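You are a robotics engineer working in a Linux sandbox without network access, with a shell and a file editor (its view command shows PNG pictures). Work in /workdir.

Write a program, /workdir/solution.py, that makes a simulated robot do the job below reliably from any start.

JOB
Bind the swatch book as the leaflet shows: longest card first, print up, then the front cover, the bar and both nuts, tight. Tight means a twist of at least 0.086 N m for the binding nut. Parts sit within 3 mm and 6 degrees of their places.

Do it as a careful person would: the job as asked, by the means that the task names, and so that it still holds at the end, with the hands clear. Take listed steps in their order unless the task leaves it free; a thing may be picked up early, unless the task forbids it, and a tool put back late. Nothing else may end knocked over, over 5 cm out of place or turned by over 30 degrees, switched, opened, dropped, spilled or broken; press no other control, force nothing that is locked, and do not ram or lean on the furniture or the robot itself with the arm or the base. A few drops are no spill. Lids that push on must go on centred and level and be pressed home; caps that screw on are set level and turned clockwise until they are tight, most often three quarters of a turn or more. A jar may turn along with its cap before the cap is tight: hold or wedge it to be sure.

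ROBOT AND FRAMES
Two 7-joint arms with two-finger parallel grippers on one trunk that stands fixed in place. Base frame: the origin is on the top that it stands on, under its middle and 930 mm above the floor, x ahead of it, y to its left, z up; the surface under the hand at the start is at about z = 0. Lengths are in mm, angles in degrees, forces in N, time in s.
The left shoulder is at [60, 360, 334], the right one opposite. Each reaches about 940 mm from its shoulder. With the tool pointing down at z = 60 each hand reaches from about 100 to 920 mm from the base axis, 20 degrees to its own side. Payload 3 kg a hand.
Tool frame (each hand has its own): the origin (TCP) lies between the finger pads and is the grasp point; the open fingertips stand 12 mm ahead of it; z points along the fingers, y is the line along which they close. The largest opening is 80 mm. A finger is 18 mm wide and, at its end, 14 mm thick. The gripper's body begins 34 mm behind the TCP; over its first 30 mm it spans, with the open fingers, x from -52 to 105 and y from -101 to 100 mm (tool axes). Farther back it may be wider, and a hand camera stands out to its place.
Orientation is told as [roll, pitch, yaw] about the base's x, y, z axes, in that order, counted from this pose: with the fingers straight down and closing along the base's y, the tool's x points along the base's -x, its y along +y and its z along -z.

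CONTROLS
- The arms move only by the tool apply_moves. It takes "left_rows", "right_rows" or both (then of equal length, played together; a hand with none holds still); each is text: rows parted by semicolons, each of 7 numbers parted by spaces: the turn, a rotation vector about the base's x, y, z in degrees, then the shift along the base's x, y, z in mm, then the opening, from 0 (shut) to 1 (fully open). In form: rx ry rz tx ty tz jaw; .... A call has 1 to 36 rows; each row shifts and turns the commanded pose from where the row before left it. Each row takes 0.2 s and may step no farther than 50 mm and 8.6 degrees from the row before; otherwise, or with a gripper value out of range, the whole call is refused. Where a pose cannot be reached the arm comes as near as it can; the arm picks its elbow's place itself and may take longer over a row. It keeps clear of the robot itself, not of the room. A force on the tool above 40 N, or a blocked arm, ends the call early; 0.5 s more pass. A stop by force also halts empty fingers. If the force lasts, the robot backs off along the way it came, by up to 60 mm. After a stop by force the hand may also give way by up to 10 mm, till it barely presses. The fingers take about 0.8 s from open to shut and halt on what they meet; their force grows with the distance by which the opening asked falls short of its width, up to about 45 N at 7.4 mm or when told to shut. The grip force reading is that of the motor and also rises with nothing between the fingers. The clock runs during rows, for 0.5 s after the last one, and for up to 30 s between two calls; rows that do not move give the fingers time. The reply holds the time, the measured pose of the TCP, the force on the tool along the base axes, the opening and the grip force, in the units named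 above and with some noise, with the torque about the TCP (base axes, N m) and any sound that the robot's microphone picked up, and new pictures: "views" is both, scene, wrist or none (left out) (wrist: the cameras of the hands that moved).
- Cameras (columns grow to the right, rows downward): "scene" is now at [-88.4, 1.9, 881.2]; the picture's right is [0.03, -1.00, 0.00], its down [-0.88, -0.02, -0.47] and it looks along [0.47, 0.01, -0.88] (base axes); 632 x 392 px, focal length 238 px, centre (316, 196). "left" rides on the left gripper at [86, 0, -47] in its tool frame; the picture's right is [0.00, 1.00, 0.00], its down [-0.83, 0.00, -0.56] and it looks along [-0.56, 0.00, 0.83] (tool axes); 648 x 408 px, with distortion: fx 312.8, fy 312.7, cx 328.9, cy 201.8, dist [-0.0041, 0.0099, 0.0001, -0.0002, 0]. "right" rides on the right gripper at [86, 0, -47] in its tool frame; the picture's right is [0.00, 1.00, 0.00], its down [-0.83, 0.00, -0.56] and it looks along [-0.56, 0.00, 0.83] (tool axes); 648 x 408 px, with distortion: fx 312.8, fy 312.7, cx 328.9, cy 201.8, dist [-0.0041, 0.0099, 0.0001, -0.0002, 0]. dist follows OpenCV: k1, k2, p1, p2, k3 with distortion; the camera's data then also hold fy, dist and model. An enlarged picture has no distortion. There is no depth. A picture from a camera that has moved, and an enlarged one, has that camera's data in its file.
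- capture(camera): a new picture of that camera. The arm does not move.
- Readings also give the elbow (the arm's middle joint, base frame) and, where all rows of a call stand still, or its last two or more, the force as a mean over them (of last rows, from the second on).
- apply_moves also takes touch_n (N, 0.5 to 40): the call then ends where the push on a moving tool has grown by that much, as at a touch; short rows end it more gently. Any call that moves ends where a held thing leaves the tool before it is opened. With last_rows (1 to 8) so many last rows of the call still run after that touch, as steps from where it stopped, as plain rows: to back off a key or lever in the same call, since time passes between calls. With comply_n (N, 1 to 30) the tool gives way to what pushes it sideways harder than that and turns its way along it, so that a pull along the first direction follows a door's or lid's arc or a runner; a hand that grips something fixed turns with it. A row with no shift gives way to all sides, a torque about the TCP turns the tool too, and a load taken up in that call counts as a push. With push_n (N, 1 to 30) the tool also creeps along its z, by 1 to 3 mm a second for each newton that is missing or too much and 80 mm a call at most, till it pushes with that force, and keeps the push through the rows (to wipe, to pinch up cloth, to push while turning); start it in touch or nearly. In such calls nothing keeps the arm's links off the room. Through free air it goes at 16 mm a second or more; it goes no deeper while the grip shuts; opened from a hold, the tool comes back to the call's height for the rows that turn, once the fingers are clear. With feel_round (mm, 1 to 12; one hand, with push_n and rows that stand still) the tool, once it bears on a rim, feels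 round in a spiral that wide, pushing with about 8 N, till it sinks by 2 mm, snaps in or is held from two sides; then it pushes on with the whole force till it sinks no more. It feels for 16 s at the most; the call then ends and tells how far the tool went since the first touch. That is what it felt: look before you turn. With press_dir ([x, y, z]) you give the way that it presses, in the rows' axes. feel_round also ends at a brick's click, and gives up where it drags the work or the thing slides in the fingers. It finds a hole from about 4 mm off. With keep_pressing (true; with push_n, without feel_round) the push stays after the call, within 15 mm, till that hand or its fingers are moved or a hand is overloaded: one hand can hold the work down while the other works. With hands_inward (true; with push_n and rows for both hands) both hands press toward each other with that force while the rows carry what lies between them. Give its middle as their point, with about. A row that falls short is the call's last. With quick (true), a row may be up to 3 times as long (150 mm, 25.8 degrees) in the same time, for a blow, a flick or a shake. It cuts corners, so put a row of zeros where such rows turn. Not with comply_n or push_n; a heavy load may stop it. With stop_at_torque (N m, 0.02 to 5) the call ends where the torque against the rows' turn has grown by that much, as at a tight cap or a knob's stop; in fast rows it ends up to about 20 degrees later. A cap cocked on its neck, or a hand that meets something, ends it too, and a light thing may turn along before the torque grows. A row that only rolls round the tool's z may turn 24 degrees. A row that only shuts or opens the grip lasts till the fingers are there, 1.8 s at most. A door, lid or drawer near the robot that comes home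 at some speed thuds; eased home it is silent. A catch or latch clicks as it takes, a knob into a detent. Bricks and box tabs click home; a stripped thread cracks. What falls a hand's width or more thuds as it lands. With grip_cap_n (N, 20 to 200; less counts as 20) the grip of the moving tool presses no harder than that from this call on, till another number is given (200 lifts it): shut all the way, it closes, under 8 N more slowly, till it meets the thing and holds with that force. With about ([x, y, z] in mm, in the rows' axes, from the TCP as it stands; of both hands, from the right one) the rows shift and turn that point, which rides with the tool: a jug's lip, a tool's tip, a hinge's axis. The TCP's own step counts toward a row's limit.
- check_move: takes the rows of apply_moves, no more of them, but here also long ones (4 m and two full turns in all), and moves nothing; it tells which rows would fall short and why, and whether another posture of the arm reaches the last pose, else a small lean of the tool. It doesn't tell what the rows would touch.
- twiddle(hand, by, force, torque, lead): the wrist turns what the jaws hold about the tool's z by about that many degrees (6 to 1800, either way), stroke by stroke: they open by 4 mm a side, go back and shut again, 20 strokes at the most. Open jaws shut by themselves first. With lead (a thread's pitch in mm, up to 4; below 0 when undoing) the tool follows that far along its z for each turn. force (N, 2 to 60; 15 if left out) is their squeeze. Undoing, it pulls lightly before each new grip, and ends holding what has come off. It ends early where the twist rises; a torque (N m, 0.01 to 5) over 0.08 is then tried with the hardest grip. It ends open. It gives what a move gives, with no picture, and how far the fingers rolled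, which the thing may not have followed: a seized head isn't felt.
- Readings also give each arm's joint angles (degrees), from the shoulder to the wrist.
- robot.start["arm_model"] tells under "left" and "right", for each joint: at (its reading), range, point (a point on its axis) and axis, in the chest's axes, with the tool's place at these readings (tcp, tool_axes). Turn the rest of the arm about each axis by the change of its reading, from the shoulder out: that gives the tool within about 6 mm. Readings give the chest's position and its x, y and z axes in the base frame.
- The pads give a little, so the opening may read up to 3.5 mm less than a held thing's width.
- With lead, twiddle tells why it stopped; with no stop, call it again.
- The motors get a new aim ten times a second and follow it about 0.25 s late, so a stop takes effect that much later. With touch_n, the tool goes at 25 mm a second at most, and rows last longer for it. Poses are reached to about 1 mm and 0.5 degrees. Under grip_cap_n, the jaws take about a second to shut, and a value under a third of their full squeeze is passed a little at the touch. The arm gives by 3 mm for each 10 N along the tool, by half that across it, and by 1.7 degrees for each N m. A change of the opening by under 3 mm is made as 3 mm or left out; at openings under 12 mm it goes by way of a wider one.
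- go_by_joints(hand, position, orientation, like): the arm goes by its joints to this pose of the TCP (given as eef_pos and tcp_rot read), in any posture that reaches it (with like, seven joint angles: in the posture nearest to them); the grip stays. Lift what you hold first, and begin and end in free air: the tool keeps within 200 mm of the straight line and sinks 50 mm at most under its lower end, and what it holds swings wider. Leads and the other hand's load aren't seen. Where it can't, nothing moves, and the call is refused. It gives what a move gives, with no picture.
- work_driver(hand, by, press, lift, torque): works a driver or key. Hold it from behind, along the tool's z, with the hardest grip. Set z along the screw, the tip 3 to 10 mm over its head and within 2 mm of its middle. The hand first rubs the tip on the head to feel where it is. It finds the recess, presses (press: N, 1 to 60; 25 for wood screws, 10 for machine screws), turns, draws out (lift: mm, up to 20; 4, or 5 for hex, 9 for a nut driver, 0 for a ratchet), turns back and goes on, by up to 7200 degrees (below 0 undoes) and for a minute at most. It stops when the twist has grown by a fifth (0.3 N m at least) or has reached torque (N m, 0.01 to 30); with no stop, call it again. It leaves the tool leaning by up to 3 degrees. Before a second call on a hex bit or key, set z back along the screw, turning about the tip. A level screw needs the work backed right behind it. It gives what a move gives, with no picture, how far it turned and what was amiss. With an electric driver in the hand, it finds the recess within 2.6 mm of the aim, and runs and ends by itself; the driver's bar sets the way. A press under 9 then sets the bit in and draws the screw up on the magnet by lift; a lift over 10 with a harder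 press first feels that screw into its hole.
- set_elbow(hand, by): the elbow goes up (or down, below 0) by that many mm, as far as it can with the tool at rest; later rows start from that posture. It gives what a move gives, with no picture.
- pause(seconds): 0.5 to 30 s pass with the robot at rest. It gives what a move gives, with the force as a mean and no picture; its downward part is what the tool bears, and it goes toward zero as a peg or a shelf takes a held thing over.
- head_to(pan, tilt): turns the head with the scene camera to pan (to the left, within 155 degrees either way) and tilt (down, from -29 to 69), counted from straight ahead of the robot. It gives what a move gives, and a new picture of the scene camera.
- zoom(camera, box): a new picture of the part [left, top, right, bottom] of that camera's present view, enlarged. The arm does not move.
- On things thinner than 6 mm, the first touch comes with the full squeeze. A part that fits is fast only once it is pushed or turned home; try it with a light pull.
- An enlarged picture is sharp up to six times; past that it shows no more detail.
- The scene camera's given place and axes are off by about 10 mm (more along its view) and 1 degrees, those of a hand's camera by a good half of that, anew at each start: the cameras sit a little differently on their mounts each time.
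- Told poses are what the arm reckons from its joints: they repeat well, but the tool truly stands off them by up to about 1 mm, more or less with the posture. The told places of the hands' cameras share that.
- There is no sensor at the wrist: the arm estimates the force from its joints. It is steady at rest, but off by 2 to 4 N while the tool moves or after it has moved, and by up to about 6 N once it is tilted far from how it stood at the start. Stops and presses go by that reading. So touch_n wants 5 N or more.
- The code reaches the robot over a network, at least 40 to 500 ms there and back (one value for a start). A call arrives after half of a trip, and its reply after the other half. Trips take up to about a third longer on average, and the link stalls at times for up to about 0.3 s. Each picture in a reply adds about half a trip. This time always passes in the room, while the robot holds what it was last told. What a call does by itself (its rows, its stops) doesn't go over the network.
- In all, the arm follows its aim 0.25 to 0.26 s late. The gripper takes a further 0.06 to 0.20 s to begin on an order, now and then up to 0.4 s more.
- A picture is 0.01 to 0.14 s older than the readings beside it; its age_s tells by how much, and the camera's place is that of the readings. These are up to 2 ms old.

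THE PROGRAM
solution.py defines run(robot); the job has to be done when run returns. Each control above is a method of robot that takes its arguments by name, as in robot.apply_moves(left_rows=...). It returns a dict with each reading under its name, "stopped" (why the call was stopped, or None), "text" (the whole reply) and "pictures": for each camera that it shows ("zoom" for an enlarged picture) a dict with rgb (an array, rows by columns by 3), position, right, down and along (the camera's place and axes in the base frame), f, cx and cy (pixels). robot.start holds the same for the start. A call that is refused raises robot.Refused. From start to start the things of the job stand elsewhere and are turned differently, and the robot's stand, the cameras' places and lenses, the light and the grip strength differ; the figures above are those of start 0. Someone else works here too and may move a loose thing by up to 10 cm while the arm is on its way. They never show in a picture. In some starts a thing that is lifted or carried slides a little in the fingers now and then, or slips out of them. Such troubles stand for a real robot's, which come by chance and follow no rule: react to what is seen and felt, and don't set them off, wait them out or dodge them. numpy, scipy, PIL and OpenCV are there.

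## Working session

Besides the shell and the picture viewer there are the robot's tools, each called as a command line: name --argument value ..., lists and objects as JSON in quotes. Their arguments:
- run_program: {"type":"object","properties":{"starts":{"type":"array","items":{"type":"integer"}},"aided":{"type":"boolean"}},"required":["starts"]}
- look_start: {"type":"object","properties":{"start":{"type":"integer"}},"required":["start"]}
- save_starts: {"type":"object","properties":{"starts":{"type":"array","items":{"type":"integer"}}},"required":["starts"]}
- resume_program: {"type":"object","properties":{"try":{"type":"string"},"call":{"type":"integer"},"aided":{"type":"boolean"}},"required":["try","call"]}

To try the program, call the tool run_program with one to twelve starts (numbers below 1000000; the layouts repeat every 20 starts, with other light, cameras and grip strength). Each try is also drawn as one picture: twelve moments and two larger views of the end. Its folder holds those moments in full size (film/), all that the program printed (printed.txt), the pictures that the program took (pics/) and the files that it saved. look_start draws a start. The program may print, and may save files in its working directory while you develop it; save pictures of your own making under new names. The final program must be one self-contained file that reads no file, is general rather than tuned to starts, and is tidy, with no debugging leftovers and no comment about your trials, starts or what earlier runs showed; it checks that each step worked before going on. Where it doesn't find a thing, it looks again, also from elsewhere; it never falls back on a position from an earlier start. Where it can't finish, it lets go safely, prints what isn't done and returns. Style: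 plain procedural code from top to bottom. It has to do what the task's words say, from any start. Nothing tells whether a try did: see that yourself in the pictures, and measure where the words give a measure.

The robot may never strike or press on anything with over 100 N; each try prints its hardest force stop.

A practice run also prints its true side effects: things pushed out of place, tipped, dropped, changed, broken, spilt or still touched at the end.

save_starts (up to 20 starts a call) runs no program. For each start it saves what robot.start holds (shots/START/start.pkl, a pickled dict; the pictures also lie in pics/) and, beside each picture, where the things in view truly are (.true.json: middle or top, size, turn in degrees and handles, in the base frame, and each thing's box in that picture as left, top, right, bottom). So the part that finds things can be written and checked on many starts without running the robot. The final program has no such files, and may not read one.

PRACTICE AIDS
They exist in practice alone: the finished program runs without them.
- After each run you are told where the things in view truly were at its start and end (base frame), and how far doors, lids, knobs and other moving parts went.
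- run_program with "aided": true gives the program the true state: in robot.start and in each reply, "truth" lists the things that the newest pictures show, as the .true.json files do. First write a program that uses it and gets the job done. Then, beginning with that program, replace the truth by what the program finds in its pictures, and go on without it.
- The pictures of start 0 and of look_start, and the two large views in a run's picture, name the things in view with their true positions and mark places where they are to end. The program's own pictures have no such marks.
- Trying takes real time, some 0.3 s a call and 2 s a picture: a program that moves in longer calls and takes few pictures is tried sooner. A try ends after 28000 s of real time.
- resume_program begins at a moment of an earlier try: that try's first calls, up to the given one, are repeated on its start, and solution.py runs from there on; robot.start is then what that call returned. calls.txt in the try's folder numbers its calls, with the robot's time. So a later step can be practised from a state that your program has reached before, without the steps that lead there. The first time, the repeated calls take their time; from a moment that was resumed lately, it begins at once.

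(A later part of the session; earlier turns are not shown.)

```bash
cd /workdir && ls && ls src dev && cat build.sh && wc -l src/*.py && cat src/a_head.py
```

```text
build.sh
dev
pics
runs
shots
solution.py
src
start0
dev:
_state.py
cache_init.py
ct.sh
drops.py
drops2.py
endlook.py
flips.py
lib0.py
lib1.py
liftdrops.py
maps.py
mkstate.py
mkstub.py
mont.py
nutdrops.py
ortho.py
pics.py
plain.py
rp.py
s_drag.py
s_place.py
state_044_start180.pkl
state_044_start181.pkl
state_044_start187.pkl
state_044_start191.pkl
stats.py
stop0.py
stop2.py
t_bar.py
t_bar2.py
t_bar3.py
t_bar4.py
t_black.py
t_cal.py
t_cal2.py
t_cal3.py
t_cal4.py
t_col.py
t_fall.py
t_held.py
t_init.py
t_margin.py
t_margin2.py
t_pivot.py
t_plan.py
t_survey.py
t_track.py
t_way.py
t_way2.py
t_way3.py
vis.py
wrap.py

src:
a_head.py
b_move.py
final_034.py
final_044.py
#!/bin/bash
# usage: build.sh [final | extra dev files...]
cd /workdir
if [ "$1" = final ]; then cat src/a_head.py src/b_move.py > solution.py; else cat src/a_head.py src/b_move.py dev/wrap.py "$@" > solution.py; fi
python3 -c "import ast;ast.parse(open('solution.py').read())" && wc -l solution.py
   563 src/a_head.py
   673 src/b_move.py
  1142 src/final_034.py
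  1157 src/final_044.py
  3535 total
"""Binds the swatch book with the right hand and its camera.

The hand surveys the board, calibrates its camera on the parts that lie there, threads the
cards, the front cover and the bar onto the two posts, and screws both nuts tight. Each part is
measured where it lies, in the fingers and on the posts; one that slips or was moved is sought
anew, and a card that can be reached only by its tail is first moved to free strips.
Poses are 4 x 4 matrices in the base frame; lengths are in mm and angles in degrees.
A part's frame lies on its top face, midway between its holes, with x toward its bound end.
"""
from types import SimpleNamespace

import cv2
import numpy as np
from numpy.linalg import inv, norm
from scipy.spatial.transform import Rotation

# The kit.
CARD_LENGTHS = {"red": 160, "blue": 150, "green": 140, "white": 130, "purple": 120,
                "orange": 110, "yellow": 100}
HEAD = 38.0            # from the middle of the holes to a card's bound end
POST_X = 24.0          # from that middle to either hole or post
POST_HEIGHT = 43.0     # over the back cover
BOARD_TOP = 11.0
BOARD_REACH = (165, 230)  # from the board's middle to just past its edges
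RISER = 8.0            # each card waits on two wooden strips of this height
NEST = 10.0            # the width of the six blocks around the back cover, each 40 long
LANES = (63, 70)       # from the book's axis to a card that lies between the nest and the strips
NUT_TRAVEL = 6.0       # from where a nut meets the thread down to its seat
LEAD = 0.8
TORQUE = 0.16          # N m; well over the 0.086 that counts as tight

# Colours against the board's: lightness, red-green and blue-yellow of the logarithms.
BOARD_COLOUR = (5.06, 0.08, -0.20)
COLOURS = {"board": (0, 0, 0), "shadow": (-0.8, -0.01, -0.02), "table": (-0.2, 0.02, 0.05),
           "wood": (-0.35, 0.16, -0.38), "brass": (-0.73, 0.16, -1.05),
           "steel": (-0.26, -0.07, 0.16), "black": (-0.95, -0.07, 0.2),
           "red": (-0.97, 1.33, -0.76), "blue": (-0.44, -0.63, 0.93),
           "green": (-0.71, -0.84, 0.04), "white": (0.37, -0.05, 0.1),
           "purple": (-0.34, 0.32, 0.56), "orange": (-0.51, 0.45, -1.14),
           "yellow": (-0.19, 0.06, -1.24)}
SHADED_BLACK = (-1.4, 0.03, 0.05)
BRASSY = ("brass", "wood", "orange", "yellow")  # any of these may pass for brass in the shade

# How far a part may be from where it is expected: x, y, z, roll, pitch, yaw.
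LEVEL = (6, 6, 0.3, 0.1, 0.1, 5)
LOOSE = (8, 8, 8, 6, 6, 6)
CLOSE = (2, 2, 2, 3, 3, 2)
ON_POST = (0.2, 0.2, 5, 0.1, 0.1, 0.1)

# The robot.
SHOULDER = (60, -360)
LEFT_PARK = (400, 560, 360)
FULL_OPENING = 80.0
LOOKOUT_HEIGHT = 360.0
HOVER = 64.0           # the hand looks at a part from this far over its grasp
CARRY_GAP = {"card": 20, "bar": 10, "nut": 10}  # over the posts' tips; a card may sag in the grip
TOUCH = 8.0            # N; ends a move near the work
TOW_PRESS = 9.0        # N; enough for the fingertips to slide a card

world = SimpleNamespace()


# ---------------------------------------------------------------- geometry

def pose(shift=(0, 0, 0), turn=(0, 0, 0)):
    frame = np.eye(4)
    frame[:3, :3] = cv2.Rodrigues(np.radians(np.array(turn, float)))[0]
    frame[:3, 3] = shift
    return frame


def carry(frame, points):
    return np.asarray(points, float) @ frame[:3, :3].T + frame[:3, 3]


def raised(frame, height):
    return pose((0, 0, height)) @ frame


def turn_of(frame):
    return Rotation.from_matrix(frame[:3, :3]).as_rotvec(degrees=True)


def yaw_of(frame):
    return np.degrees(np.arctan2(frame[1, 0], frame[0, 0]))


def level_at(frame, height):
    return pose((*frame[:2, 3], height), (0, 0, yaw_of(frame)))


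def tilt_of(frame):
    return np.degrees(np.arccos(min(1.0, abs(frame[2, 2]))))


def is_near(one, other, shift, turn):
    step = inv(one) @ other
    return norm(step[:3, 3]) < shift and norm(turn_of(step)) < turn


def grid(xs, ys, z=0.0):
    x, y = np.meshgrid(xs, ys)
    return np.dstack([x, y, np.full(x.shape, z)])


def solve(misfits, start, spread, scale, rounds=4):
    """Robust Gauss-Newton; the unknowns are expected to be within `spread` of zero."""
    x = np.array(start, float)
    prior = np.diag(1 / np.square(np.array(spread, float)))
    for _ in range(rounds):
        r = misfits(x)
        slope = np.column_stack([misfits(x + 0.01 * e) - r for e in np.eye(len(x))]) / 0.01
        weighted = slope.T / (scale ** 2 + r ** 2)
        x -= np.linalg.solve(weighted @ slope + prior, weighted @ r + prior @ x)
    return x


# ---------------------------------------------------------------- models of the parts

# An edge point is a row: its place, the normal of the wall that meets it, the number of its group,
# and the range of cosines between that normal and the line of sight in which it stands out.
AWAY, TOWARD, ALWAYS = (0.02, 1), (-0.72, -0.02), (-1, 1)


def ring(x, z, radius, count):
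    angle = np.linspace(0, 2 * np.pi, count, endpoint=False)
    return np.column_stack([x + radius * np.cos(angle), radius * np.sin(angle), np.full(count, z)])


def rim(x, z, radius, outward, group, facing, count):
    return np.column_stack([ring(x, z, radius, count), ring(0, 0, outward, count),
                            np.tile((group, *facing), (count, 1))])


def new_part(**shape):
    """`home` is where a card lay first; `misses` are vain searches and `failures` vain grasps."""
    return SimpleNamespace(**shape, pose=None, home=None, misses=[], failures=[], done=False)


def plate(name, kind, colour, length, width, thick, rest):
    """A flat part; its edges come in three groups: sides, ends and holes."""
    head = length / 2 if kind == "bar" else HEAD
    tail = head - length
    edges = [(x, s * width / 2, 0, 0, s, 0, 0, *AWAY)
             for x in np.arange(tail + 2, head, 3) for s in (-1, 1)]
    edges += [(x, y, 0, s, 0, 0, 1, *AWAY) for x, s in ((tail, -1), (head, 1))
              for y in np.arange(2 - width / 2, width / 2 - 1, 2)]
    if kind != "back":
        bore, facing = (3.12, ALWAYS) if kind == "bar" else (3, AWAY)
        edges = np.vstack([edges] + [rim(x, 0, bore, -1, 2, facing, 24) for x in (POST_X, -POST_X)])
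    face = grid(np.linspace(tail, head, length // 3), np.linspace(-width, width, width // 3) / 2)
    return new_part(name=name, kind=kind, colour=colour, head=head, tail=tail, width=width,
                    thick=thick, rest=rest, edges=np.array(edges, float), face=face.reshape(-1, 3))


def nut(name):
    """A knurled nut; its edges are the two rims of its head and that of its bore."""
    face = np.vstack([ring(0, 0, radius, 16) for radius in (5, 7.5, 10)])
    edges = np.vstack([rim(0, -0.35, 10, 1, 0, AWAY, 48), rim(0, -8.2, 10.15, 1, 1, TOWARD, 48),
                       rim(0, -0.2, 3.1, -1, 2, AWAY, 24)])
    return new_part(name=name, kind="nut", colour="brass", head=10, tail=-10, width=20,
                    thick=12, rest=12, edges=edges, face=face)


def make_kit():
    """The back cover, and the loose parts in the leaflet's order, each with its seat."""
    back = plate("back cover", "back", "black", 170, 54, 4, 4)
    back.posts = np.vstack([ring(x, z, 2.5, 6) for x in (POST_X, -POST_X)
                            for z in np.linspace(0, POST_HEIGHT, 10)])
    colours = sorted(CARD_LENGTHS, key=CARD_LENGTHS.get, reverse=True)
    parts = [plate(c + " card", "card", c, CARD_LENGTHS[c], 48, 3, RISER + 3) for c in colours]
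    parts.append(plate("front cover", "card", "black", 90, 48, 3, RISER + 3))
    parts.append(plate("bar", "bar", "steel", 72, 22, 8, 8))
    height = 0
    for part in parts:
        height += part.thick
        part.seat = pose((0, 0, height))
    for name, x in (("outer nut", POST_X), ("inner nut", -POST_X)):
        parts.append(nut(name))
        parts[-1].seat = pose((x, 0, height + 12))
    return back, parts


def middle_of(part):
    return pose(((part.head + part.tail) / 2, 0, 0))


def covers(part, points, margin):
    """Which points, given in the part's frame, lie over its outline grown by a margin."""
    x, y = points[..., 0], points[..., 1]
    if part.kind == "nut":
        return np.hypot(x, y) < part.head + margin
    return (x > part.tail - margin) & (x < part.head + margin) & (abs(y) < part.width / 2 + margin)


def end_for_end(part, frame):
    return frame @ pose((part.head + part.tail, 0, 0), (0, 0, 180))


def beyond_board(points):
    """How far each point lies beyond the board's edges; below 0 on the board."""
    return (abs(points[..., :2] - world.zone[:2, 3]) - BOARD_REACH).max(axis=-1)


# ---------------------------------------------------------------- pictures

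def project(view, points, mount=None):
    camera = view.tool @ (world.mount if mount is None else mount)
    local = (points - camera[:3, 3]) @ camera[:3, :3]
    flat = local[..., :2] / np.maximum(local[..., 2:], 5)
    r2 = np.minimum(flat[..., :1] ** 2 + flat[..., 1:] ** 2, 3)
    return flat * (1 + view.dist[0] * r2 + view.dist[1] * r2 ** 2) * view.focal + view.centre


def sample(image, pixels):
    mode = cv2.INTER_NEAREST if image.dtype == np.uint8 else cv2.INTER_LINEAR
    return cv2.remap(image, pixels.astype(np.float32), None, mode)


def tool_of(reply):
    frame = pose(reply["right_eef_pos"])
    frame[:3, :3] = Rotation.from_euler("xyz", reply["right_tcp_rot"], degrees=True).as_matrix()
    return frame @ pose(turn=(0, 180, 0))


def told_mount(reply):
    """The camera's pose on the tool as the robot tells it."""
    picture = reply["pictures"]["right"]
    camera = pose(picture["position"])
    axes = np.column_stack([picture["right"], picture["down"], picture["along"]])
    camera[:3, :3] = Rotation.from_matrix(axes).as_matrix()
    return inv(tool_of(reply)) @ camera


def make_view(reply):
    picture = reply["pictures"]["right"]
    rgb = np.asarray(picture["rgb"], np.float32)
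    view = SimpleNamespace(
        tool=tool_of(reply), focal=np.array([picture["f"], picture.get("fy", picture["f"])]),
        centre=np.array([picture["cx"], picture["cy"]]), dist=picture.get("dist", (0, 0)),
        log=np.log(cv2.GaussianBlur(rgb, (0, 0), 0.8) + 25),
        linear=cv2.GaussianBlur((rgb / 255) ** 2.2, (0, 0), 0.7),
        clear=np.zeros(rgb.shape[:2], np.uint8))
    view.clear[2:-2, 2:-2] = 1
    inner = reply["right_grip_width"] / 2
    for side in (-1, 1):
        corners = [(x, side * (inner + y), z) for x in (-12, 12)
                   for y, z in ((0, 14), (18, 14), (0, -14), (20, -40), (55, -40))]
        outline = project(view, carry(view.tool, corners)).round().astype(np.int32)
        cv2.fillConvexPoly(view.clear, cv2.convexHull(outline), 0)
    view.tones = view.log @ np.float32([[1 / 3, 1, -0.5], [1 / 3, -1, -0.5], [1 / 3, 0, 1]])
    view.tones -= board_tone(view)
    view.labels = name_colours(view.tones)
    return view


def in_sight(view, image, points):
    """What the image holds at those of a grid of points that the fingers do not hide."""
    pixels = project(view, points)
    return sample(image, pixels)[sample(view.clear, pixels) > 0]


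def board_tone(view):
    """The board's tone. Its tint is learnt from high up; lower down a card may fill the view."""
    spots = carry(world.zone, grid(np.arange(-150, 151, 4), np.arange(-200, 201, 4)))
    found = in_sight(view, view.tones, spots)
    if view.tool[2, 3] > LOOKOUT_HEIGHT - 10:
        world.board = np.array(BOARD_COLOUR)
        for tolerance in (0.16, 0.1, 0.07):
            near = found[norm((found - world.board) * (0.2, 1, 1), axis=1) < tolerance]
            if len(near) > 50:
                world.board = np.median(near, axis=0)
    near = found[norm(found[:, 1:] - world.board[1:], axis=1) < 0.05]
    return np.r_[np.median(near[:, 0]), world.board[1:]] if len(near) > 50 else world.board


def name_colours(tones):
    """For each pixel the number of the nearest of COLOURS; glare may make a card paler."""
    shades = list(enumerate(np.array(list(COLOURS.values()), float)))
    shades += [(number, 0.55 * tone + (0.1, 0, 0)) for number, tone in shades
               if list(COLOURS)[number] in CARD_LENGTHS and norm(tone[1:]) > 0.5]
    shades.append((list(COLOURS).index("black"), SHADED_BLACK))
    weight = np.float32([0.35, 1, 1])
    centres = np.float32([tone for _, tone in shades]) * weight
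    nearest = ((tones * weight) @ centres.T - (centres ** 2).sum(axis=1) / 2).argmax(axis=2)
    return np.uint8([number for number, _ in shades])[nearest]


def has_hue(view, part, frame):
    """Whether the part's face, where the pose puts it, has the part's hue in any light."""
    tones = in_sight(view, view.tones, carry(frame, part.face[None]))
    if len(tones) == 0:
        return False
    tint, own = complex(*np.median(tones, axis=0)[1:]), complex(*COLOURS[part.colour][1:])
    if abs(own) < 0.4:
        return abs(tint) < 0.4
    return abs(tint) > 0.3 and abs(np.angle(tint / own, deg=True)) < 12


def colour_signs(view, part, points, colours):
    """For a grid of points: 1 where it shows one of the colours, 0 where it is hidden, else -1."""
    pixels = project(view, points)
    seen = sample(view.clear, pixels) > 0
    match = seen & np.isin(sample(view.labels, pixels), [list(COLOURS).index(c) for c in colours])
    if part.kind == "nut":
        bore = int(7.5 / norm(points[0, 1] - points[0, 0]) + 0.01) | 1
        match = cv2.morphologyEx(np.uint8(match), cv2.MORPH_CLOSE, np.ones((bore, bore)))
    rays = points - (view.tool @ world.mount)[:3, 3]
    for other in [world.back] + world.parts:
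        if other is not part and other.colour == part.colour and other.pose is not None:
            there = points + rays * (other.pose[2, 3] - points[..., 2:]) / rays[..., 2:]
            if other.pose[2, 3] > points[..., 2].mean() - 9 and part is not world.back:
                seen &= ~covers(other, carry(inv(other.pose), there), 3)
    return np.float32(seen) * np.where(match, np.float32(1), np.float32(-1))


def search(view, part, around, reach, turns):
    """The pose, in the plane of `around`, at which the part's outline best fits its colour."""
    step = 3.0 if reach > 100 else 1.5
    own = int((np.hypot(part.head - part.tail, part.width) / 2 + 9) / step)
    ticks = step * np.arange(-own - int(reach / step), own + int(reach / step) + 1)
    centre = around @ middle_of(part)
    points = carry(centre, grid(ticks, ticks, -part.thick / 3))
    same = colour_signs(view, part, points, [part.colour])
    alike = colour_signs(view, part, points, BRASSY) if part.kind == "nut" else same
    doubt = np.clip(beyond_board(points) / 150, 0, 0.4)
    doubt += sum(0.6 * (norm(points[..., :2] - miss[:2, 3], axis=2) < 40) for miss in part.misses)
    patch = grid(step * np.arange(-own, own + 1), step * np.arange(-own, own + 1))
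    best, found = 0.35, None
    for turn in [0] if part.kind == "nut" else turns:
        local = carry(middle_of(part) @ pose(turn=(0, 0, -turn)), patch)
        inside = np.float32(covers(part, local, -1))
        halo = np.float32(covers(part, local, 8) & ~covers(part, local, 2))
        score = cv2.filter2D(same, -1, inside / inside.sum()) - doubt
        score -= 0.6 * cv2.filter2D(alike, -1, halo / halo.sum())
        _, top, _, (column, row) = cv2.minMaxLoc(score[own:-own, own:-own])
        if top > best:
            shift = (ticks[own + column], ticks[own + row], 0)
            best, found = top, centre @ pose(shift, (0, 0, turn)) @ inv(middle_of(part))
    return found


def trace_edges(view, part, frame, reach):
    """Finds the part's silhouette within `reach` pixels of where the pose puts it."""
    points, normals = part.edges[:, :3], part.edges[:, 3:6]
    groups, least, most = part.edges[:, 6:].T
    rays = points - (inv(frame) @ view.tool @ world.mount)[:3, 3]
    away = (rays * normals).sum(axis=1) / norm(rays, axis=1)
    keep = (least < away) & (away < most)
    points, normals, groups = points[keep], normals[keep], groups[keep]
    at = project(view, carry(frame, points))
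    along = project(view, carry(frame, points + 0.1 * np.cross((0, 0, 1), normals))) - at
    along /= norm(along, axis=1, keepdims=True) + 1e-9
    across = along[:, ::-1] * (1, -1)
    outward = project(view, carry(frame, points + 0.1 * normals)) - at
    across *= np.sign((across * outward).sum(axis=1, keepdims=True))
    steps = np.arange(-reach - 2.5, reach + 2.6, 0.5)
    line = at[:, None] + steps[:, None] * across[:, None]
    seen = sample(view.clear, line[:, 4:-4]).all(axis=1)
    log, linear = (sum(sample(image, line + k * along[:, None]) for k in (-1, 0, 1)) / 3
                   for image in (view.log, view.linear))
    contrast = norm(log[:, 6:-4] - log[:, 4:-6], axis=2)
    unlike = norm(log[:, 1:-9] - log[:, :3].mean(axis=1, keepdims=True), axis=2)
    coarse = (contrast * np.exp(-(unlike / 0.3) ** 2)).argmax(axis=1)
    rows = np.arange(len(points))
    window = coarse[:, None] + np.arange(1, 10)
    slope = norm(linear[rows[:, None], window + 1] - linear[rows[:, None], window - 1], axis=2)
    peak = slope[:, 1:-1].argmax(axis=1) + 1
    left, top, right = (slope[rows, peak + k] for k in (-1, 0, 1))
    fine = np.clip((left - right) / np.minimum(left - 2 * top + right, -1e-9) / 2, -1, 1)
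    offset = steps[window[rows, peak]] + fine / 2
    good = seen & (contrast[rows, coarse] > 0.04)
    return SimpleNamespace(view=view, points=points[good], groups=groups[good],
                           pixels=(at + offset[:, None] * across)[good], across=across[good],
                           sought=groups[seen])


def misfit(trace, frame, mount=None):
    offset = project(trace.view, carry(frame, trace.points), mount) - trace.pixels
    return (offset * trace.across).sum(axis=1)


def fit(view, part, guess, spread):
    """The part's pose from its edges, and the share of them that bear it out.

    That is 0 unless two groups of edges agree; where little else is in sight, the holes suffice.
    """
    x = np.zeros(6)
    spread = (*spread[:5], 0.01) if part.kind == "nut" else spread
    for reach in (8, 4, 3):
        trace = trace_edges(view, part, guess @ pose(x[:3], x[3:]), reach)
        x = solve(lambda x: misfit(trace, guess @ pose(x[:3], x[3:])), x, spread, reach / 5)
    frame = guess @ pose(x[:3], x[3:])
    hits = trace.groups[abs(misfit(trace, frame)) < 0.9]
    shares = [(hits == group).sum() / max(11, (trace.sought == group).sum()) for group in range(3)]
    only_holes = (trace.sought == 2).sum() > max(36, 3 * (trace.sought != 2).sum())
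    agreed = shares[2] > 0.7 if only_holes else sorted(shares)[1] >= 0.45
    if not agreed or any(abs(x) > 2 * np.array(spread) + 1) or not has_hue(view, part, frame):
        return frame, 0
    return frame, len(hits) / (len(trace.sought) + 10)


def best_fit(view, part, guesses, spreads):
    """The best of the fits from these guesses, or None; early and level ones are favoured."""
    best, found = 0, None
    for spread in spreads:
        for guess in guesses:
            if guess is not None:
                frame, support = fit(view, part, guess, spread)
                support *= 0.88 if spread == LOOSE else 1
                if support > 1.04 * best:
                    best, found = support, frame
    return found


def print_evidence(view, card, frame):
    """How strongly the picture shows holes and print where this pose puts them."""
    face = in_sight(view, view.log, carry(frame, card.face[None]))
    if len(face) == 0:
        return 0
    evidence = 0
    for spots in grid((-POST_X, POST_X), [0]), grid(card.tail + np.r_[4:10], np.r_[-12:-4, 5:13]):
        pixels = project(view, carry(frame, spots))
        evidence += np.mean(norm(sample(view.log, pixels) - np.median(face, axis=0), axis=2)
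                            * sample(view.clear, pixels))
    return evidence


def right_way_round(views, part, frame):
    """A card's pose or its end-for-end twin, whichever the pictures bear out."""
    if frame is None or part.kind != "card":
        return frame
    return max(frame, end_for_end(part, frame),
               key=lambda way: sum(print_evidence(view, part, way) for view in views))


def lacks_holes(view, part, frame):
    """Whether a card shows no holes where this pose puts them in plain sight."""
    trace = trace_edges(view, part, frame, 3)
    hits = trace.groups[abs(misfit(trace, frame)) < 0.9]
    return part.kind == "card" and (trace.sought == 2).sum() > 15 and (hits == 2).sum() < 4


def shows_posts(views, frame):
    """Whether the pictures show brass where this pose of the back cover puts the posts' feet."""
    feet = carry(frame, np.vstack([grid((-POST_X, POST_X), [0], z) for z in (3, 6, 9, 12)]))
    tones = np.vstack([in_sight(view, view.tones, feet) for view in views])
    return (tones[:, 2] < -0.25).sum() > 0.65 * max(8, len(tones))


def detect(view, part):
    """Looks for the part anywhere on and around the board."""
    around = raised(world.zone, part.rest) @ inv(middle_of(part))
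    rough = search(view, part, around, 330, range(-180, 0, 6))
    if rough is None:
        return None
    return right_way_round([view], part, search(view, part, rough, 4, np.arange(-3, 3.1, 1.5)))


def track(view, part, guess, spreads=(LEVEL, LOOSE), reach=16):
    """The part's pose if it is within `reach` of the guess."""
    return best_fit(view, part, [guess, search(view, part, guess, reach, range(-6, 7, 3))], spreads)


def hunt(view, part):
    """The part's pose anywhere in the view, at any height, flat or leaning; or else a rough one."""
    rough = detect(view, part)
    if rough is None:
        return None
    eye = (view.tool @ world.mount)[:3, 3]
    ray = (rough @ middle_of(part))[:3, 3] - eye
    guesses = []
    for floor in (BOARD_TOP, BOARD_TOP + part.rest - part.thick, 30, 45, 0):
        level = pose(eye + ray * (floor + part.thick - eye[2]) / ray[2], (0, 0, yaw_of(rough)))
        for tilt in ((0, 0, 0), (0, 15, 0), (0, -15, 0), (20, 0, 0), (-20, 0, 0)):
            guess = level @ pose(turn=tilt) @ inv(middle_of(part))
            guesses.append(search(view, part, guess, 16, range(-8, 9, 4)))
    frame = best_fit(view, part, guesses, [LEVEL, LOOSE])
    return rough if frame is None else right_way_round([view], part, frame)


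def calibrate(views):
    """Fits the camera's mount and the places of the flat parts to all the views at once.

    It takes two rounds, since a mount that is far off shows few parts in the near views at first.
    """
    plates = [p for p in [world.back] + world.parts if p.kind != "nut" and p.pose is not None]
    start = world.mount

    def unpack(x):
        moves = zip(plates, x[6:].reshape(-1, 3))
        return (start @ pose(x[:3], x[3:6]),
                [part.pose @ pose((m[0], m[1], 0), (0, 0, m[2])) for part, m in moves])

    def misfits(x):
        mount, frames = unpack(x)
        return np.concatenate([[]] + [misfit(trace, frames[k], mount) for k, trace in traces])

    spread = (10, 10, 10, 1, 1, 1) + (20, 20, 5) * len(plates)
    x = np.zeros(len(spread))
    frames = [part.pose for part in plates]
    for _ in range(2):
        traces = []
        for view in views:
            for k, part in enumerate(plates):
                rough = search(view, part, frames[k], 30, range(-6, 7, 3))
                frame = best_fit(view, part, [rough], [(6, 6, 10, 1, 1, 3)])
                if frame is not None:
                    traces.append((k, trace_edges(view, part, frame, 2)))
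        x = solve(misfits, x, spread, 20, 2)
        x = solve(misfits, x, spread, 2, 3)
        world.mount, frames = unpack(x)
    all_used = len({id(trace.view) for _, trace in traces}) == len(views)
    traces = [(k, trace_edges(view, part, frames[k], 3))
              for view in views for k, part in enumerate(plates)]
    traces = [(k, trace) for k, trace in traces if len(trace.points) > 10]
    x = solve(misfits, x, spread, 0.5, 3)
    if not (all_used and traces) or np.median(abs(misfits(x))) > 0.7:
        world.mount = start
        return False
    world.mount, frames = unpack(x)
    for part, frame in zip(plates, frames):
        part.pose = frame
    return True


def tall_things(views):
    """Points on whatever stands high around the board, by sweeping a plane through the views."""
    def local_mean(image):
        return cv2.blur(image, (7, 7))

    def texture(view, points):
        pixels = project(view, points)
        grey = sample(view.grey, pixels)
        grey -= local_mean(grey)
        seen = local_mean(np.float32(sample(view.clear, pixels))) > 0.99
        return grey, local_mean(grey ** 2), seen

    for view in views:
        view.grey = view.log.mean(axis=2)
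    camera = views[0].tool @ world.mount
    eye = camera[:3, 3]
    rays = grid(np.arange(-1.05, 1.05, 0.0064), np.arange(-0.65, 0.66, 0.0064), 1)
    rays = rays @ camera[:3, :3].T
    rays /= -rays[..., 2:]
    own, own_power, own_seen = texture(views[0], eye + 100 * rays)
    drops = 1 / np.linspace(1 / (eye[2] + 8), 1 / (eye[2] - 210), 60)
    scores = []
    for drop in drops:
        agreements = []
        for view in views[1:]:
            grey, power, seen = texture(view, eye + drop * rays)
            agreements.append(seen * local_mean(own * grey) / np.sqrt(own_power * power + 1e-8))
        scores.append(np.min(agreements, axis=0))
    level = np.argmax(scores, axis=0).astype(np.uint8)
    sure = own_seen & (np.max(scores, axis=0) > 0.8) & (own_power > 0.02 ** 2)
    sure &= cv2.absdiff(level, cv2.medianBlur(level, 5)) <= 1
    sure &= (drops[level] < eye[2] - 35) & (level < len(drops) - 1)
    sure = cv2.morphologyEx(np.uint8(sure), cv2.MORPH_OPEN, np.ones((3, 3), np.uint8)) > 0
    points = (eye + drops[level][..., None] * rays)[sure]
    points = points[beyond_board(points) > 0]
    columns = np.vstack([points - (0, 0, depth) for depth in range(0, 200, 12)])
    return (5, 5, 12) * np.unique(np.round(columns[columns[:, 2] > 15] / (5, 5, 12)), axis=0)
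```

```bash
cd /workdir && sed -n 1,520p src/b_move.py
```

```text
# ---------------------------------------------------------------- the hand's shape and paths

def hand_at(point, yaw=0, lean=0):
    """The tool pointing down; a lean lifts its camera."""
    return pose(point, (0, 0, yaw)) @ pose(turn=(0, 180 + lean, 0))


def bearing(frame):
    """The direction from the shoulder to the tool, which is the middle of the wrist's range."""
    return np.degrees(np.arctan2(frame[1, 3] - SHOULDER[1], frame[0, 3] - SHOULDER[0]))


def wrist_turn(frame):
    return (np.degrees(np.arctan2(-frame[0, 1], frame[1, 1])) - bearing(frame) + 180) % 360 - 180


def wrist_reach(frame):
    """How far the wrist is from the shoulder's axis; too near it, the arm folds onto itself."""
    return norm(carry(frame, (0, 0, -207))[:2] - SHOULDER)


def path(start, end, stride=40):
    """Poses from one to the other, a row apart, turning the way that the wrist allows."""
    swing = wrist_turn(end) + bearing(end) - wrist_turn(start) - bearing(start)
    tilt = turn_of(pose(turn=(0, 0, -swing)) @ end @ inv(start))
    shift = (end - start)[:3, 3]
    count = int(max(norm(shift) / stride, np.hypot(swing, norm(tilt)) / 8)) + 1
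    return [pose(start[:3, 3] + t * shift, (0, 0, t * swing)) @ pose(turn=t * tilt)
            @ pose(turn=turn_of(start)) for t in np.linspace(0, 1, count + 1)]


def hand_boxes(opening):
    """One finger, its link, the body and the camera, in the tool's frame."""
    inner = opening / 2
    return [((-9, inner, -12), (9, inner + 14, 12)), ((-12, inner, -34), (12, inner + 26, -12)),
            ((-28, -101, -150), (28, 101, -34)), ((-52, -25, -150), (105, 25, -34))]


def distance(boxes, frame, points):
    """From the boxes and their mirror images in y to the nearest point, 20 at most; inside < 0."""
    local = carry(inv(frame), points)
    local[:, 1] = abs(local[:, 1])
    for axis, (least, most) in enumerate(zip(np.min(boxes, (0, 1)), np.max(boxes, (0, 1)))):
        local = local[(local[:, axis] > least - 20) & (local[:, axis] < most + 20)]
    beyond = np.array([np.maximum(low - local, local - high) for low, high in boxes])
    return (norm(np.maximum(beyond, 0), axis=2) + np.minimum(beyond.max(axis=2), 0)).min(initial=20)


def fingertip_height(frame, opening):
    outer = opening / 2 + 14
    return carry(frame, grid((-9, 9), (-outer, outer), 12))[..., 2].min()


def is_clear(frame, part=None, held=None):
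    """Whether the hand, and the part if one is held, keep off the tall things."""
    room = distance(hand_boxes(FULL_OPENING), frame, world.tall)
    if held is not None:
        outline = ((part.tail, 0, -part.thick), (part.head, part.width / 2, 0))
        room = min(room, distance([outline], frame @ held, world.tall))
    return room > 12


# ---------------------------------------------------------------- commands

def tool():
    return tool_of(world.reply)


def rows_of(frames, opening):
    steps = [(*turn_of(after @ inv(before)), *(after - before)[:3, 3], opening / FULL_OPENING)
             for before, after in zip(frames, frames[1:])]
    return [" ".join(f"{number:.3f}" for number in step) for step in steps]


def play(robot, frames, **options):
    """Leads the right hand through the poses; False if it was stopped."""
    rows = rows_of(frames, world.opening)
    for first in range(0, len(rows), 36):
        world.reply = robot.apply_moves(right_rows=";".join(rows[first:first + 36]), **options)
        if world.reply["stopped"]:
            return False
    return True


def look(robot):
    play(robot, [tool()] * 2, views="wrist")
    return make_view(world.reply)


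def set_opening(robot, opening, **options):
    world.opening = opening
    play(robot, [tool()] * 2, **options)


def creep(robot, target, **options):
    """Goes slowly to a pose near the work; False if held up twice, as one stop may be noise."""
    for _ in range(2):
        play(robot, path(tool(), target), touch_n=TOUCH, **options)
        if is_near(tool(), target, 2, 180):
            return True
        if "left the tool" in (world.reply["stopped"] or ""):
            break
    return False


def route(start, target, part=None, held=None):
    """Poses up, across and down through free air, no higher than the tall things demand."""
    for height in max(start[2, 3], target[2, 3]) + np.arange(0, 200, 15):
        corners = [raised(start, height - start[2, 3]), raised(target, height - target[2, 3])]
        if all(is_clear(frame, part, held) for frame in path(*corners)[1:-1]):
            break
    corners = [corner for corner, end in zip(corners, (start, target)) if height > end[2, 3] + 3]
    return [frame for leg in zip([start] + corners, corners + [target]) for frame in path(*leg)]


def travel(robot, target):
    return play(robot, route(tool(), target))


def unwind_wrist(robot):
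    """Leads the empty hand back to its first posture if the wrist has flipped over.

    A flipped wrist can rise only while the fingers swing outward.
    """
    if abs(world.reply["right_joint angles"][4]) < 130:
        return
    x, y = tool()[:2, 3]
    play(robot, path(tool(), pose((x, y, 220), (0, -28, 0)) @ pose(turn=turn_of(tool()))))
    world.reply = robot.go_by_joints(hand="right", position=[x, y, LOOKOUT_HEIGHT],
                                     orientation=[0, 0, 0], like=robot.start["right_joint angles"])


# ---------------------------------------------------------------- taking stock

def look_from(robot, station):
    travel(robot, station)
    return look(robot)


def lookout_at(x, y):
    return hand_at((x, y, LOOKOUT_HEIGHT), 0, 15)


def lookouts():
    """High places from which the camera sees the board and what lies around it."""
    x, y = world.zone[:2, 3]
    return [lookout_at(x + dx, y + dy) for dx, dy in ((-50, 0), (0, -130), (0, 130), (80, 0))]


def park_left_hand(robot):
    start = pose(robot.start["left_eef_pos"])
    shift = LEFT_PARK - start[:3, 3]
    frames = [pose(t * shift) for t in np.linspace(0, 1, int(norm(shift) / 45) + 2)]
    world.reply = robot.apply_moves(left_rows=";".join(rows_of(frames, FULL_OPENING)))
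    return not world.reply["stopped"]


def survey(robot):
    """Finds the kit, calibrates the camera on it and maps the tall things around it."""
    for lookout in lookouts():
        view = look_from(robot, lookout)
        for part in [world.back] + world.parts:
            part.pose = detect(view, part)
        cards = [part for part in world.parts if part.kind == "card" and part.pose is not None]
        if world.back.pose is None or len(cards) < 5:
            continue
        middles = [(card.pose @ middle_of(card))[:2, 3] for card in cards]
        world.zone = pose((*np.mean(middles, axis=0), BOARD_TOP))
        x, y = (world.back.pose @ middle_of(world.back))[:2, 3]
        triples = [[look_from(robot, lookout_at(x + ahead + dx, y + left + dy))
                    for dx, dy in ((0, 0), (-60, -35), (-60, 35))]
                   for ahead, left in ((150, -130), (150, 130), (55, 0))]
        views = [look_from(robot, hand_at((x + 55, y, 110), yaw)) for yaw in (180, 90, 0)]
        if not calibrate(triples[-1] + views):
            continue
        world.tall = np.unique(np.vstack([tall_things(triple) for triple in triples]), axis=0)
        for card in cards:
            card.pose = right_way_round(triples[-1], card, card.pose)
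            card.home = card.pose @ middle_of(card)
        for way in world.back.pose, end_for_end(world.back, world.back.pose):
            frame = track(views[-1], world.back, way, [LEVEL])
            if frame is not None and shows_posts(views, frame):
                world.back.pose = level_at(frame, way[2, 3])
                return True
    return False


# ---------------------------------------------------------------- taking a part

def seat_of(part):
    return world.back.pose @ part.seat


def length_of(part):
    return part.head - part.tail


def span_of(part):
    """The width between the fingers: the bar is held by its ends, the others across."""
    return length_of(part) if part.kind == "bar" else part.width


def opening_for(part):
    return min(FULL_OPENING, span_of(part) + 12)


def is_held(part):
    """Whether the fingers stand at the part's span; less a little, as it may lean between them."""
    return 0.85 * span_of(part) - 1 < world.reply["right_grip_width"] < span_of(part) + 2


def grips(part):
    """The ways to hold the part, the best first, as poses of the tool in the part's frame."""
    if part.kind == "nut":
        return [hand_at((0, 0, 2.5), yaw) for yaw in (0, -30, 30, -60, 60, 90, 120, 150)]
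    if part.kind == "bar":
        return [hand_at((0, 0, 5.5), yaw, lean) for yaw in (90, -90) for lean in (0, 10, 20)]
    places = [10, 0, *np.arange(part.tail + 8, part.head - 7, 3)]
    return [hand_at((x, 0, 4), yaw, lean) for x in places for yaw in (0, 180) for lean in (0, 20)]


def is_steady(grip):
    """Only a square grip between the holes is good enough for threading."""
    return abs(grip[0, 3]) < 12 and abs(grip[2, 1]) < 0.1


def unrolling(part, frame):
    """Turns the grips of a card that leans sideways level, and lowers them to its low edge."""
    if part.kind != "card":
        return pose()
    level = frame @ pose(turn=(-np.degrees(np.arctan2(frame[2, 1], frame[2, 2])), 0, 0))
    return inv(frame) @ raised(level, -abs(frame[2, 1]) * part.width / 2)


def release_pose(part, grip):
    """Where the part is let go: as low on the posts as the fingers and the thread allow."""
    seat = seat_of(part)
    if part.kind == "nut":
        return raised(seat, NUT_TRAVEL - 1)
    stack_top = seat[2, 3] - part.thick
    return raised(seat, max(0, stack_top + 1 - fingertip_height(seat @ grip, span_of(part))))


def rest_for(part):
    """Where the part can be laid down; for a card, free strips with room for the best grip."""
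    rests = [card.home @ inv(middle_of(part)) for card in world.parts
             if part.kind == "card" and card.home is not None and (card.done or card is part)
             and length_of(card) < 1.4 * length_of(part)]
    return min(rests, default=part.pose, key=lambda rest: (not is_clear(rest @ grips(part)[0]),
                                                           is_near(rest, part.pose, 20, 20),
                                                           norm(rest - part.pose)))


def low_things(part):
    """Points on top of what else lies on the board: the nest, the other parts and the strips."""
    back = world.back
    along, across = np.linspace(-20, 20, 14), np.linspace(0, NEST, 4)
    blocks = [grid(x + along, side * (back.width / 2 + across))
              for x in (-54, 54) for side in (-1, 1)]
    blocks += [grid(side * (length_of(back) / 2 + across), along) for side in (-1, 1)]
    points = [carry(back.pose @ middle_of(back), block) for block in blocks]
    for other in [back] + world.parts:
        if other is not part and other.pose is not None:
            points.append(carry(other.pose, other.face))
        if other.home is not None:
            xs = np.add.outer((-0.3 * length_of(other), 0.3 * length_of(other)), (-3, 0, 3))
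            points.append(carry(other.home, grid(xs, np.arange(-16, 17, 4), -other.thick)))
    return np.vstack([group.reshape(-1, 3) for group in points])


def crowding(frame, opening, low):
    """0 for a pose that leaves the hand enough room and suits the arm; the more, the worse."""
    boxes = hand_boxes(opening)
    shortfalls = [1 - distance(boxes, frame, world.tall) / 16,
                  1 - distance(boxes[1:], frame, low) / 3,
                  1 - distance(boxes, frame, carry(world.back.pose, world.back.posts)) / 3,
                  8 - wrist_reach(frame) / 40,
                  abs(wrist_turn(frame)) / 5 - 30]
    return 4 * np.maximum(shortfalls, 0).sum()


def lift_needed(part, frame, low):
    """How much higher than this pose the fingertips must stay to keep off what lies under them.

    The flatter the part lies, the closer they have to come.
    """
    opening = opening_for(part)
    x, y, z = carry(inv(frame), low).T
    under = (abs(x) < 11) & (abs(y) > span_of(part) / 2 - 3) & (abs(y) < opening / 2 + 16)
    floor = BOARD_TOP if part.pose[2, 3] - part.thick > BOARD_TOP / 2 else 0
    floor += np.interp(frame[2, 3] - floor, (7, 15), (0.5, 1.3))
    return max(0, floor - fingertip_height(frame, opening), 12.5 - z[under].min(initial=99))


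def choose_grip(part, frame, limit=np.inf):
    """The best grip for the part at this pose and at its next one, and what speaks against it.

    Grips that cost more than the limit are not considered.
    """
    low, rest, opening = low_things(part), rest_for(part), opening_for(part)
    level, best = unrolling(part, frame), None
    for rank, way in enumerate(grips(part)):
        extra = lift_needed(part, frame @ level @ way, low)
        grip = level @ raised(way, min(extra, 6))
        goal = release_pose(part, grip) if is_steady(grip) else rest
        cost = sum(is_near(frame @ grip, failed, 12, 20) for failed in part.failures)
        cost += extra / 12 + max(0, extra - 6) + (goal is rest) / 2 + np.sqrt(rank) / 30
        cost += max(0, tilt_of(level) - 16) / 2
        for stance in frame @ grip, goal @ grip:
            cost += crowding(stance, opening, low) if cost < limit else 0
        if cost < limit:
            best, limit = grip, cost
        if limit < 0.03:
            break
    return best, limit


def seek(robot, part, frame):
    """Looks for a part that was lost near this pose, from high enough to see all of it."""
    x, y = (frame @ middle_of(part))[:2, 3]
    station = hand_at((x, y, 150), 0, 15)
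    while not is_clear(station):
        station = raised(station, 15)
    part.pose = hunt(look_from(robot, station), part)


def follow_board(robot):
    """Looks whether the book was nudged, and if so moves the map of the board along with it."""
    top = [world.back, *(part for part in world.parts if part.done)][-1]
    view = look_from(robot, hand_at(carry(top.pose, (10, 0, 95))))
    frame = track(view, top, top.pose, [LEVEL], 40)
    if frame is None or is_near(level_at(frame, 0), level_at(top.pose, 0), 1.5, 1.5):
        return
    nudge = level_at(frame, 0) @ inv(level_at(top.pose, 0))
    for part in [world.back] + world.parts:
        part.pose, part.home = (None if old is None else nudge @ old
                                for old in (part.pose, part.home))


def close_in(robot, part):
    """Brings the open hand over where the part should be; True once it is measured from there."""
    for _ in range(3):
        grasp = part.pose @ choose_grip(part, part.pose)[0]
        if distance(hand_boxes(world.opening), grasp, world.tall) < -6:
            return False
        view = look_from(robot, raised(grasp, HOVER + max(0, BOARD_TOP + 10 - grasp[2, 3])))
        frame = track(view, part, part.pose)
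        if frame is not None and not lacks_holes(view, part, frame):
            part.pose = frame
            return True
        seek(robot, part, part.pose)
        if part.pose is None:
            break
    return False


def find(robot, part):
    """Looks for the part where it was last seen, then from one lookout after the other."""
    world.opening = opening_for(part)
    unwind_wrist(robot)
    for lookout in [None] + lookouts():
        if lookout is not None:
            part.pose = detect(look_from(robot, lookout), part)
        if part.pose is not None:
            suspect = part.pose @ middle_of(part)
            if close_in(robot, part):
                part.misses = []
                return True
            part.misses.append(suspect)
    return False


def tow_lines(card):
    """Poses from which a fallen card can slide lengthwise: its own, and those in a lane near it."""
    middle = inv(world.back.pose) @ card.pose @ middle_of(card)
    x, y = middle[:2, 3]
    if abs(y) > 90 or abs(middle[0, 0]) < 0.8:
        return [card.pose]
    turn = (0, 0, 0 if middle[0, 0] > 0 else 180)
    lanes = [pose((x, np.sign(y) * lane, card.thick - world.back.thick), turn) for lane in LANES]
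    return [world.back.pose @ lane @ inv(middle_of(card)) for lane in lanes] + [card.pose]


def tow_goals(card, line, way, low):
    """The poses on the board that a card gets to, sliding forward or backward from this one."""
    body = ((card.tail, 0, 2 - card.thick), (card.head, card.width / 2, 99))
    for shift in range(0, 201, 10):
        goal = pose(way * shift * level_at(line, 0)[:3, 0]) @ line
        if beyond_board((goal @ middle_of(card))[:3, 3]) > -30 or distance([body], goal, low) < -1:
            return
        if shift >= 30 and shift % 20 == 10:
            yield goal


def plan_tow(part, cost):
    """Poses of the tool that tow a fallen card by its leading end to a better grip, or None."""
    on_strips = is_near(part.pose, level_at(part.pose, BOARD_TOP + part.rest), 2, 3)
    if part.kind != "card" or tilt_of(part.pose) > 35 or cost < (7 if on_strips else 2.5):
        return None
    low, best = low_things(part), None
    for line in tow_lines(part):
        for way, spot in (1, part.head - 18), (-1, part.tail + 18):
            for goal in tow_goals(part, line, way, low):
                stops = [part.pose @ pose((spot, 0, 0)), line @ pose((spot + 20 * way, 0, 0)),
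                         goal @ pose((spot, 0, 0))]
                strokes = [[hand_at(stop[:3, 3] + (0, 0, 12), yaw_of(line) + turn) for stop in stops]
                           for turn in (0, 90, 180, 270)]
                against = [sum(crowding(frame, 0, low) - min(0, distance(hand_boxes(0), frame, low))
                               for frame in stroke) for stroke in strokes]
                effort = min(against) + norm((goal - part.pose)[:3, 3]) / 200
                if effort + 0.7 < cost:
                    grip, there = choose_grip(part, goal, cost - effort)
                    if grip is not None:
                        cost, best = effort + there, strokes[np.argmin(against)]
    return best


def tow(robot, part, stroke):
    """Makes the stroke with shut fingers pressed on the card, and looks where it has got to."""
    world.opening = 0
    travel(robot, raised(stroke[0], HOVER))
    creep(robot, raised(stroke[0], 2 + 14 * np.tan(np.radians(tilt_of(part.pose)))))
    level = [raised(frame, tool()[2, 3] - frame[2, 3]) for frame in stroke]
    frames = [frame for leg in zip(level, level[1:]) for frame in path(*leg, stride=7)]
    play(robot, level[:1] * 5 + frames, push_n=TOW_PRESS)
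    moved = pose((tool() - stroke[0])[:3, 3])
    creep(robot, raised(tool(), HOVER))
    world.opening = opening_for(part)
    follow_board(robot)
    seek(robot, part, moved @ part.pose)


def take(robot, part, grip):
    """Grips the part; gives its pose in the tool's frame, or None with the hand open.

    From so near little of it may show. Then a card's colour is proof enough that it is still there;
    of other parts it is enough to have seen them here twice from above.
    """
    grasp = part.pose @ grip
    over = raised(grasp, tool()[2, 3] - grasp[2, 3])
    if not is_near(tool(), over, 3, 3):
        travel(robot, over)
    arrived = creep(robot, grasp)
    view = look(robot)
    frame = track(view, part, part.pose)
    seen_twice = any(is_near(grasp, failed, 2, 3) for failed in part.failures)
    if frame is None and (seen_twice or part.kind == "card" and has_hue(view, part, part.pose)):
        frame = part.pose
    if frame is not None:
        if not is_near(frame @ grip, grasp, 3, 5):
            part.pose = frame
            return None
        if arrived:
            held = inv(tool()) @ frame
            set_opening(robot, 0, grip_cap_n=20)
            if is_held(part):
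                return held
            set_opening(robot, opening_for(part))
    part.failures.append(grasp)
    return None


# ---------------------------------------------------------------- putting it on the posts

def measure_held(robot, part, held):
    """The part's pose in the tool's frame as the camera sees it now, or None."""
    view = look(robot)
    if not is_held(part):
        return None
    frame = best_fit(view, part, [view.tool @ held], [LEVEL, LOOSE])
    if frame is None or not is_near(frame, view.tool @ held, 1, 1.5):
        slides = [pose((x, 0, z), (0, swing, 0)) for swing in (0, -6, 6, -12, 12, -18, 18)
                  for z in (0, 3, -3, 6) for x in sorted(range(-10, 11, 2), key=abs)]
        frame = best_fit(view, part, [view.tool @ slide @ held for slide in slides], [CLOSE])
        frame = best_fit(view, part, [frame], [CLOSE])
    return None if frame is None else inv(view.tool) @ frame


def over_tips(part, target, gap):
    """The pose above the target at which the part's underside is so far over the posts' tips."""
    return level_at(target, world.back.pose[2, 3] + POST_HEIGHT + part.thick + gap)


def lift(robot, part, held, gap):
    """Takes the held part straight up until it is so far over the posts' tips."""
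    rise = over_tips(part, pose(), gap)[2, 3] - (tool() @ held)[2, 3]
    if rise > 5 and is_held(part):
        creep(robot, raised(tool(), rise))


def bring(robot, part, held, target):
    """Lifts the part and carries it to above the target; gives what measure_held then does.

    A card comes in squarely from the side, so that its tail never passes over the posts.
    """
    lift(robot, part, held, CARRY_GAP[part.kind])
    if is_held(part):
        above = over_tips(part, target, CARRY_GAP[part.kind])
        aside = (inv(above) @ tool() @ held)[1, 3]
        stops = [tool(), above @ inv(held)]
        if part.kind == "card" and abs(aside) > 40:
            stops.insert(1, above @ pose((0, 40 * np.sign(aside), 0)) @ inv(held))
        play(robot, [frame for leg in zip(stops, stops[1:]) for frame in route(*leg, part, held)])
    return measure_held(robot, part, held)


def lay_down(robot, part, held):
    """Lays the part at a resting place, unless it has fallen, and looks where it is. Ends open."""
    rest = rest_for(part)
    if is_held(part):
        seen = bring(robot, part, held, rest)
        held = held if seen is None else seen
    if is_held(part):
        grasp = rest @ inv(held)
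        spare = fingertip_height(grasp, opening_for(part)) - BOARD_TOP - 0.5
        creep(robot, raised(grasp, max(0.5, -spare)))
    set_opening(robot, opening_for(part))
    frame = tool() @ held
```

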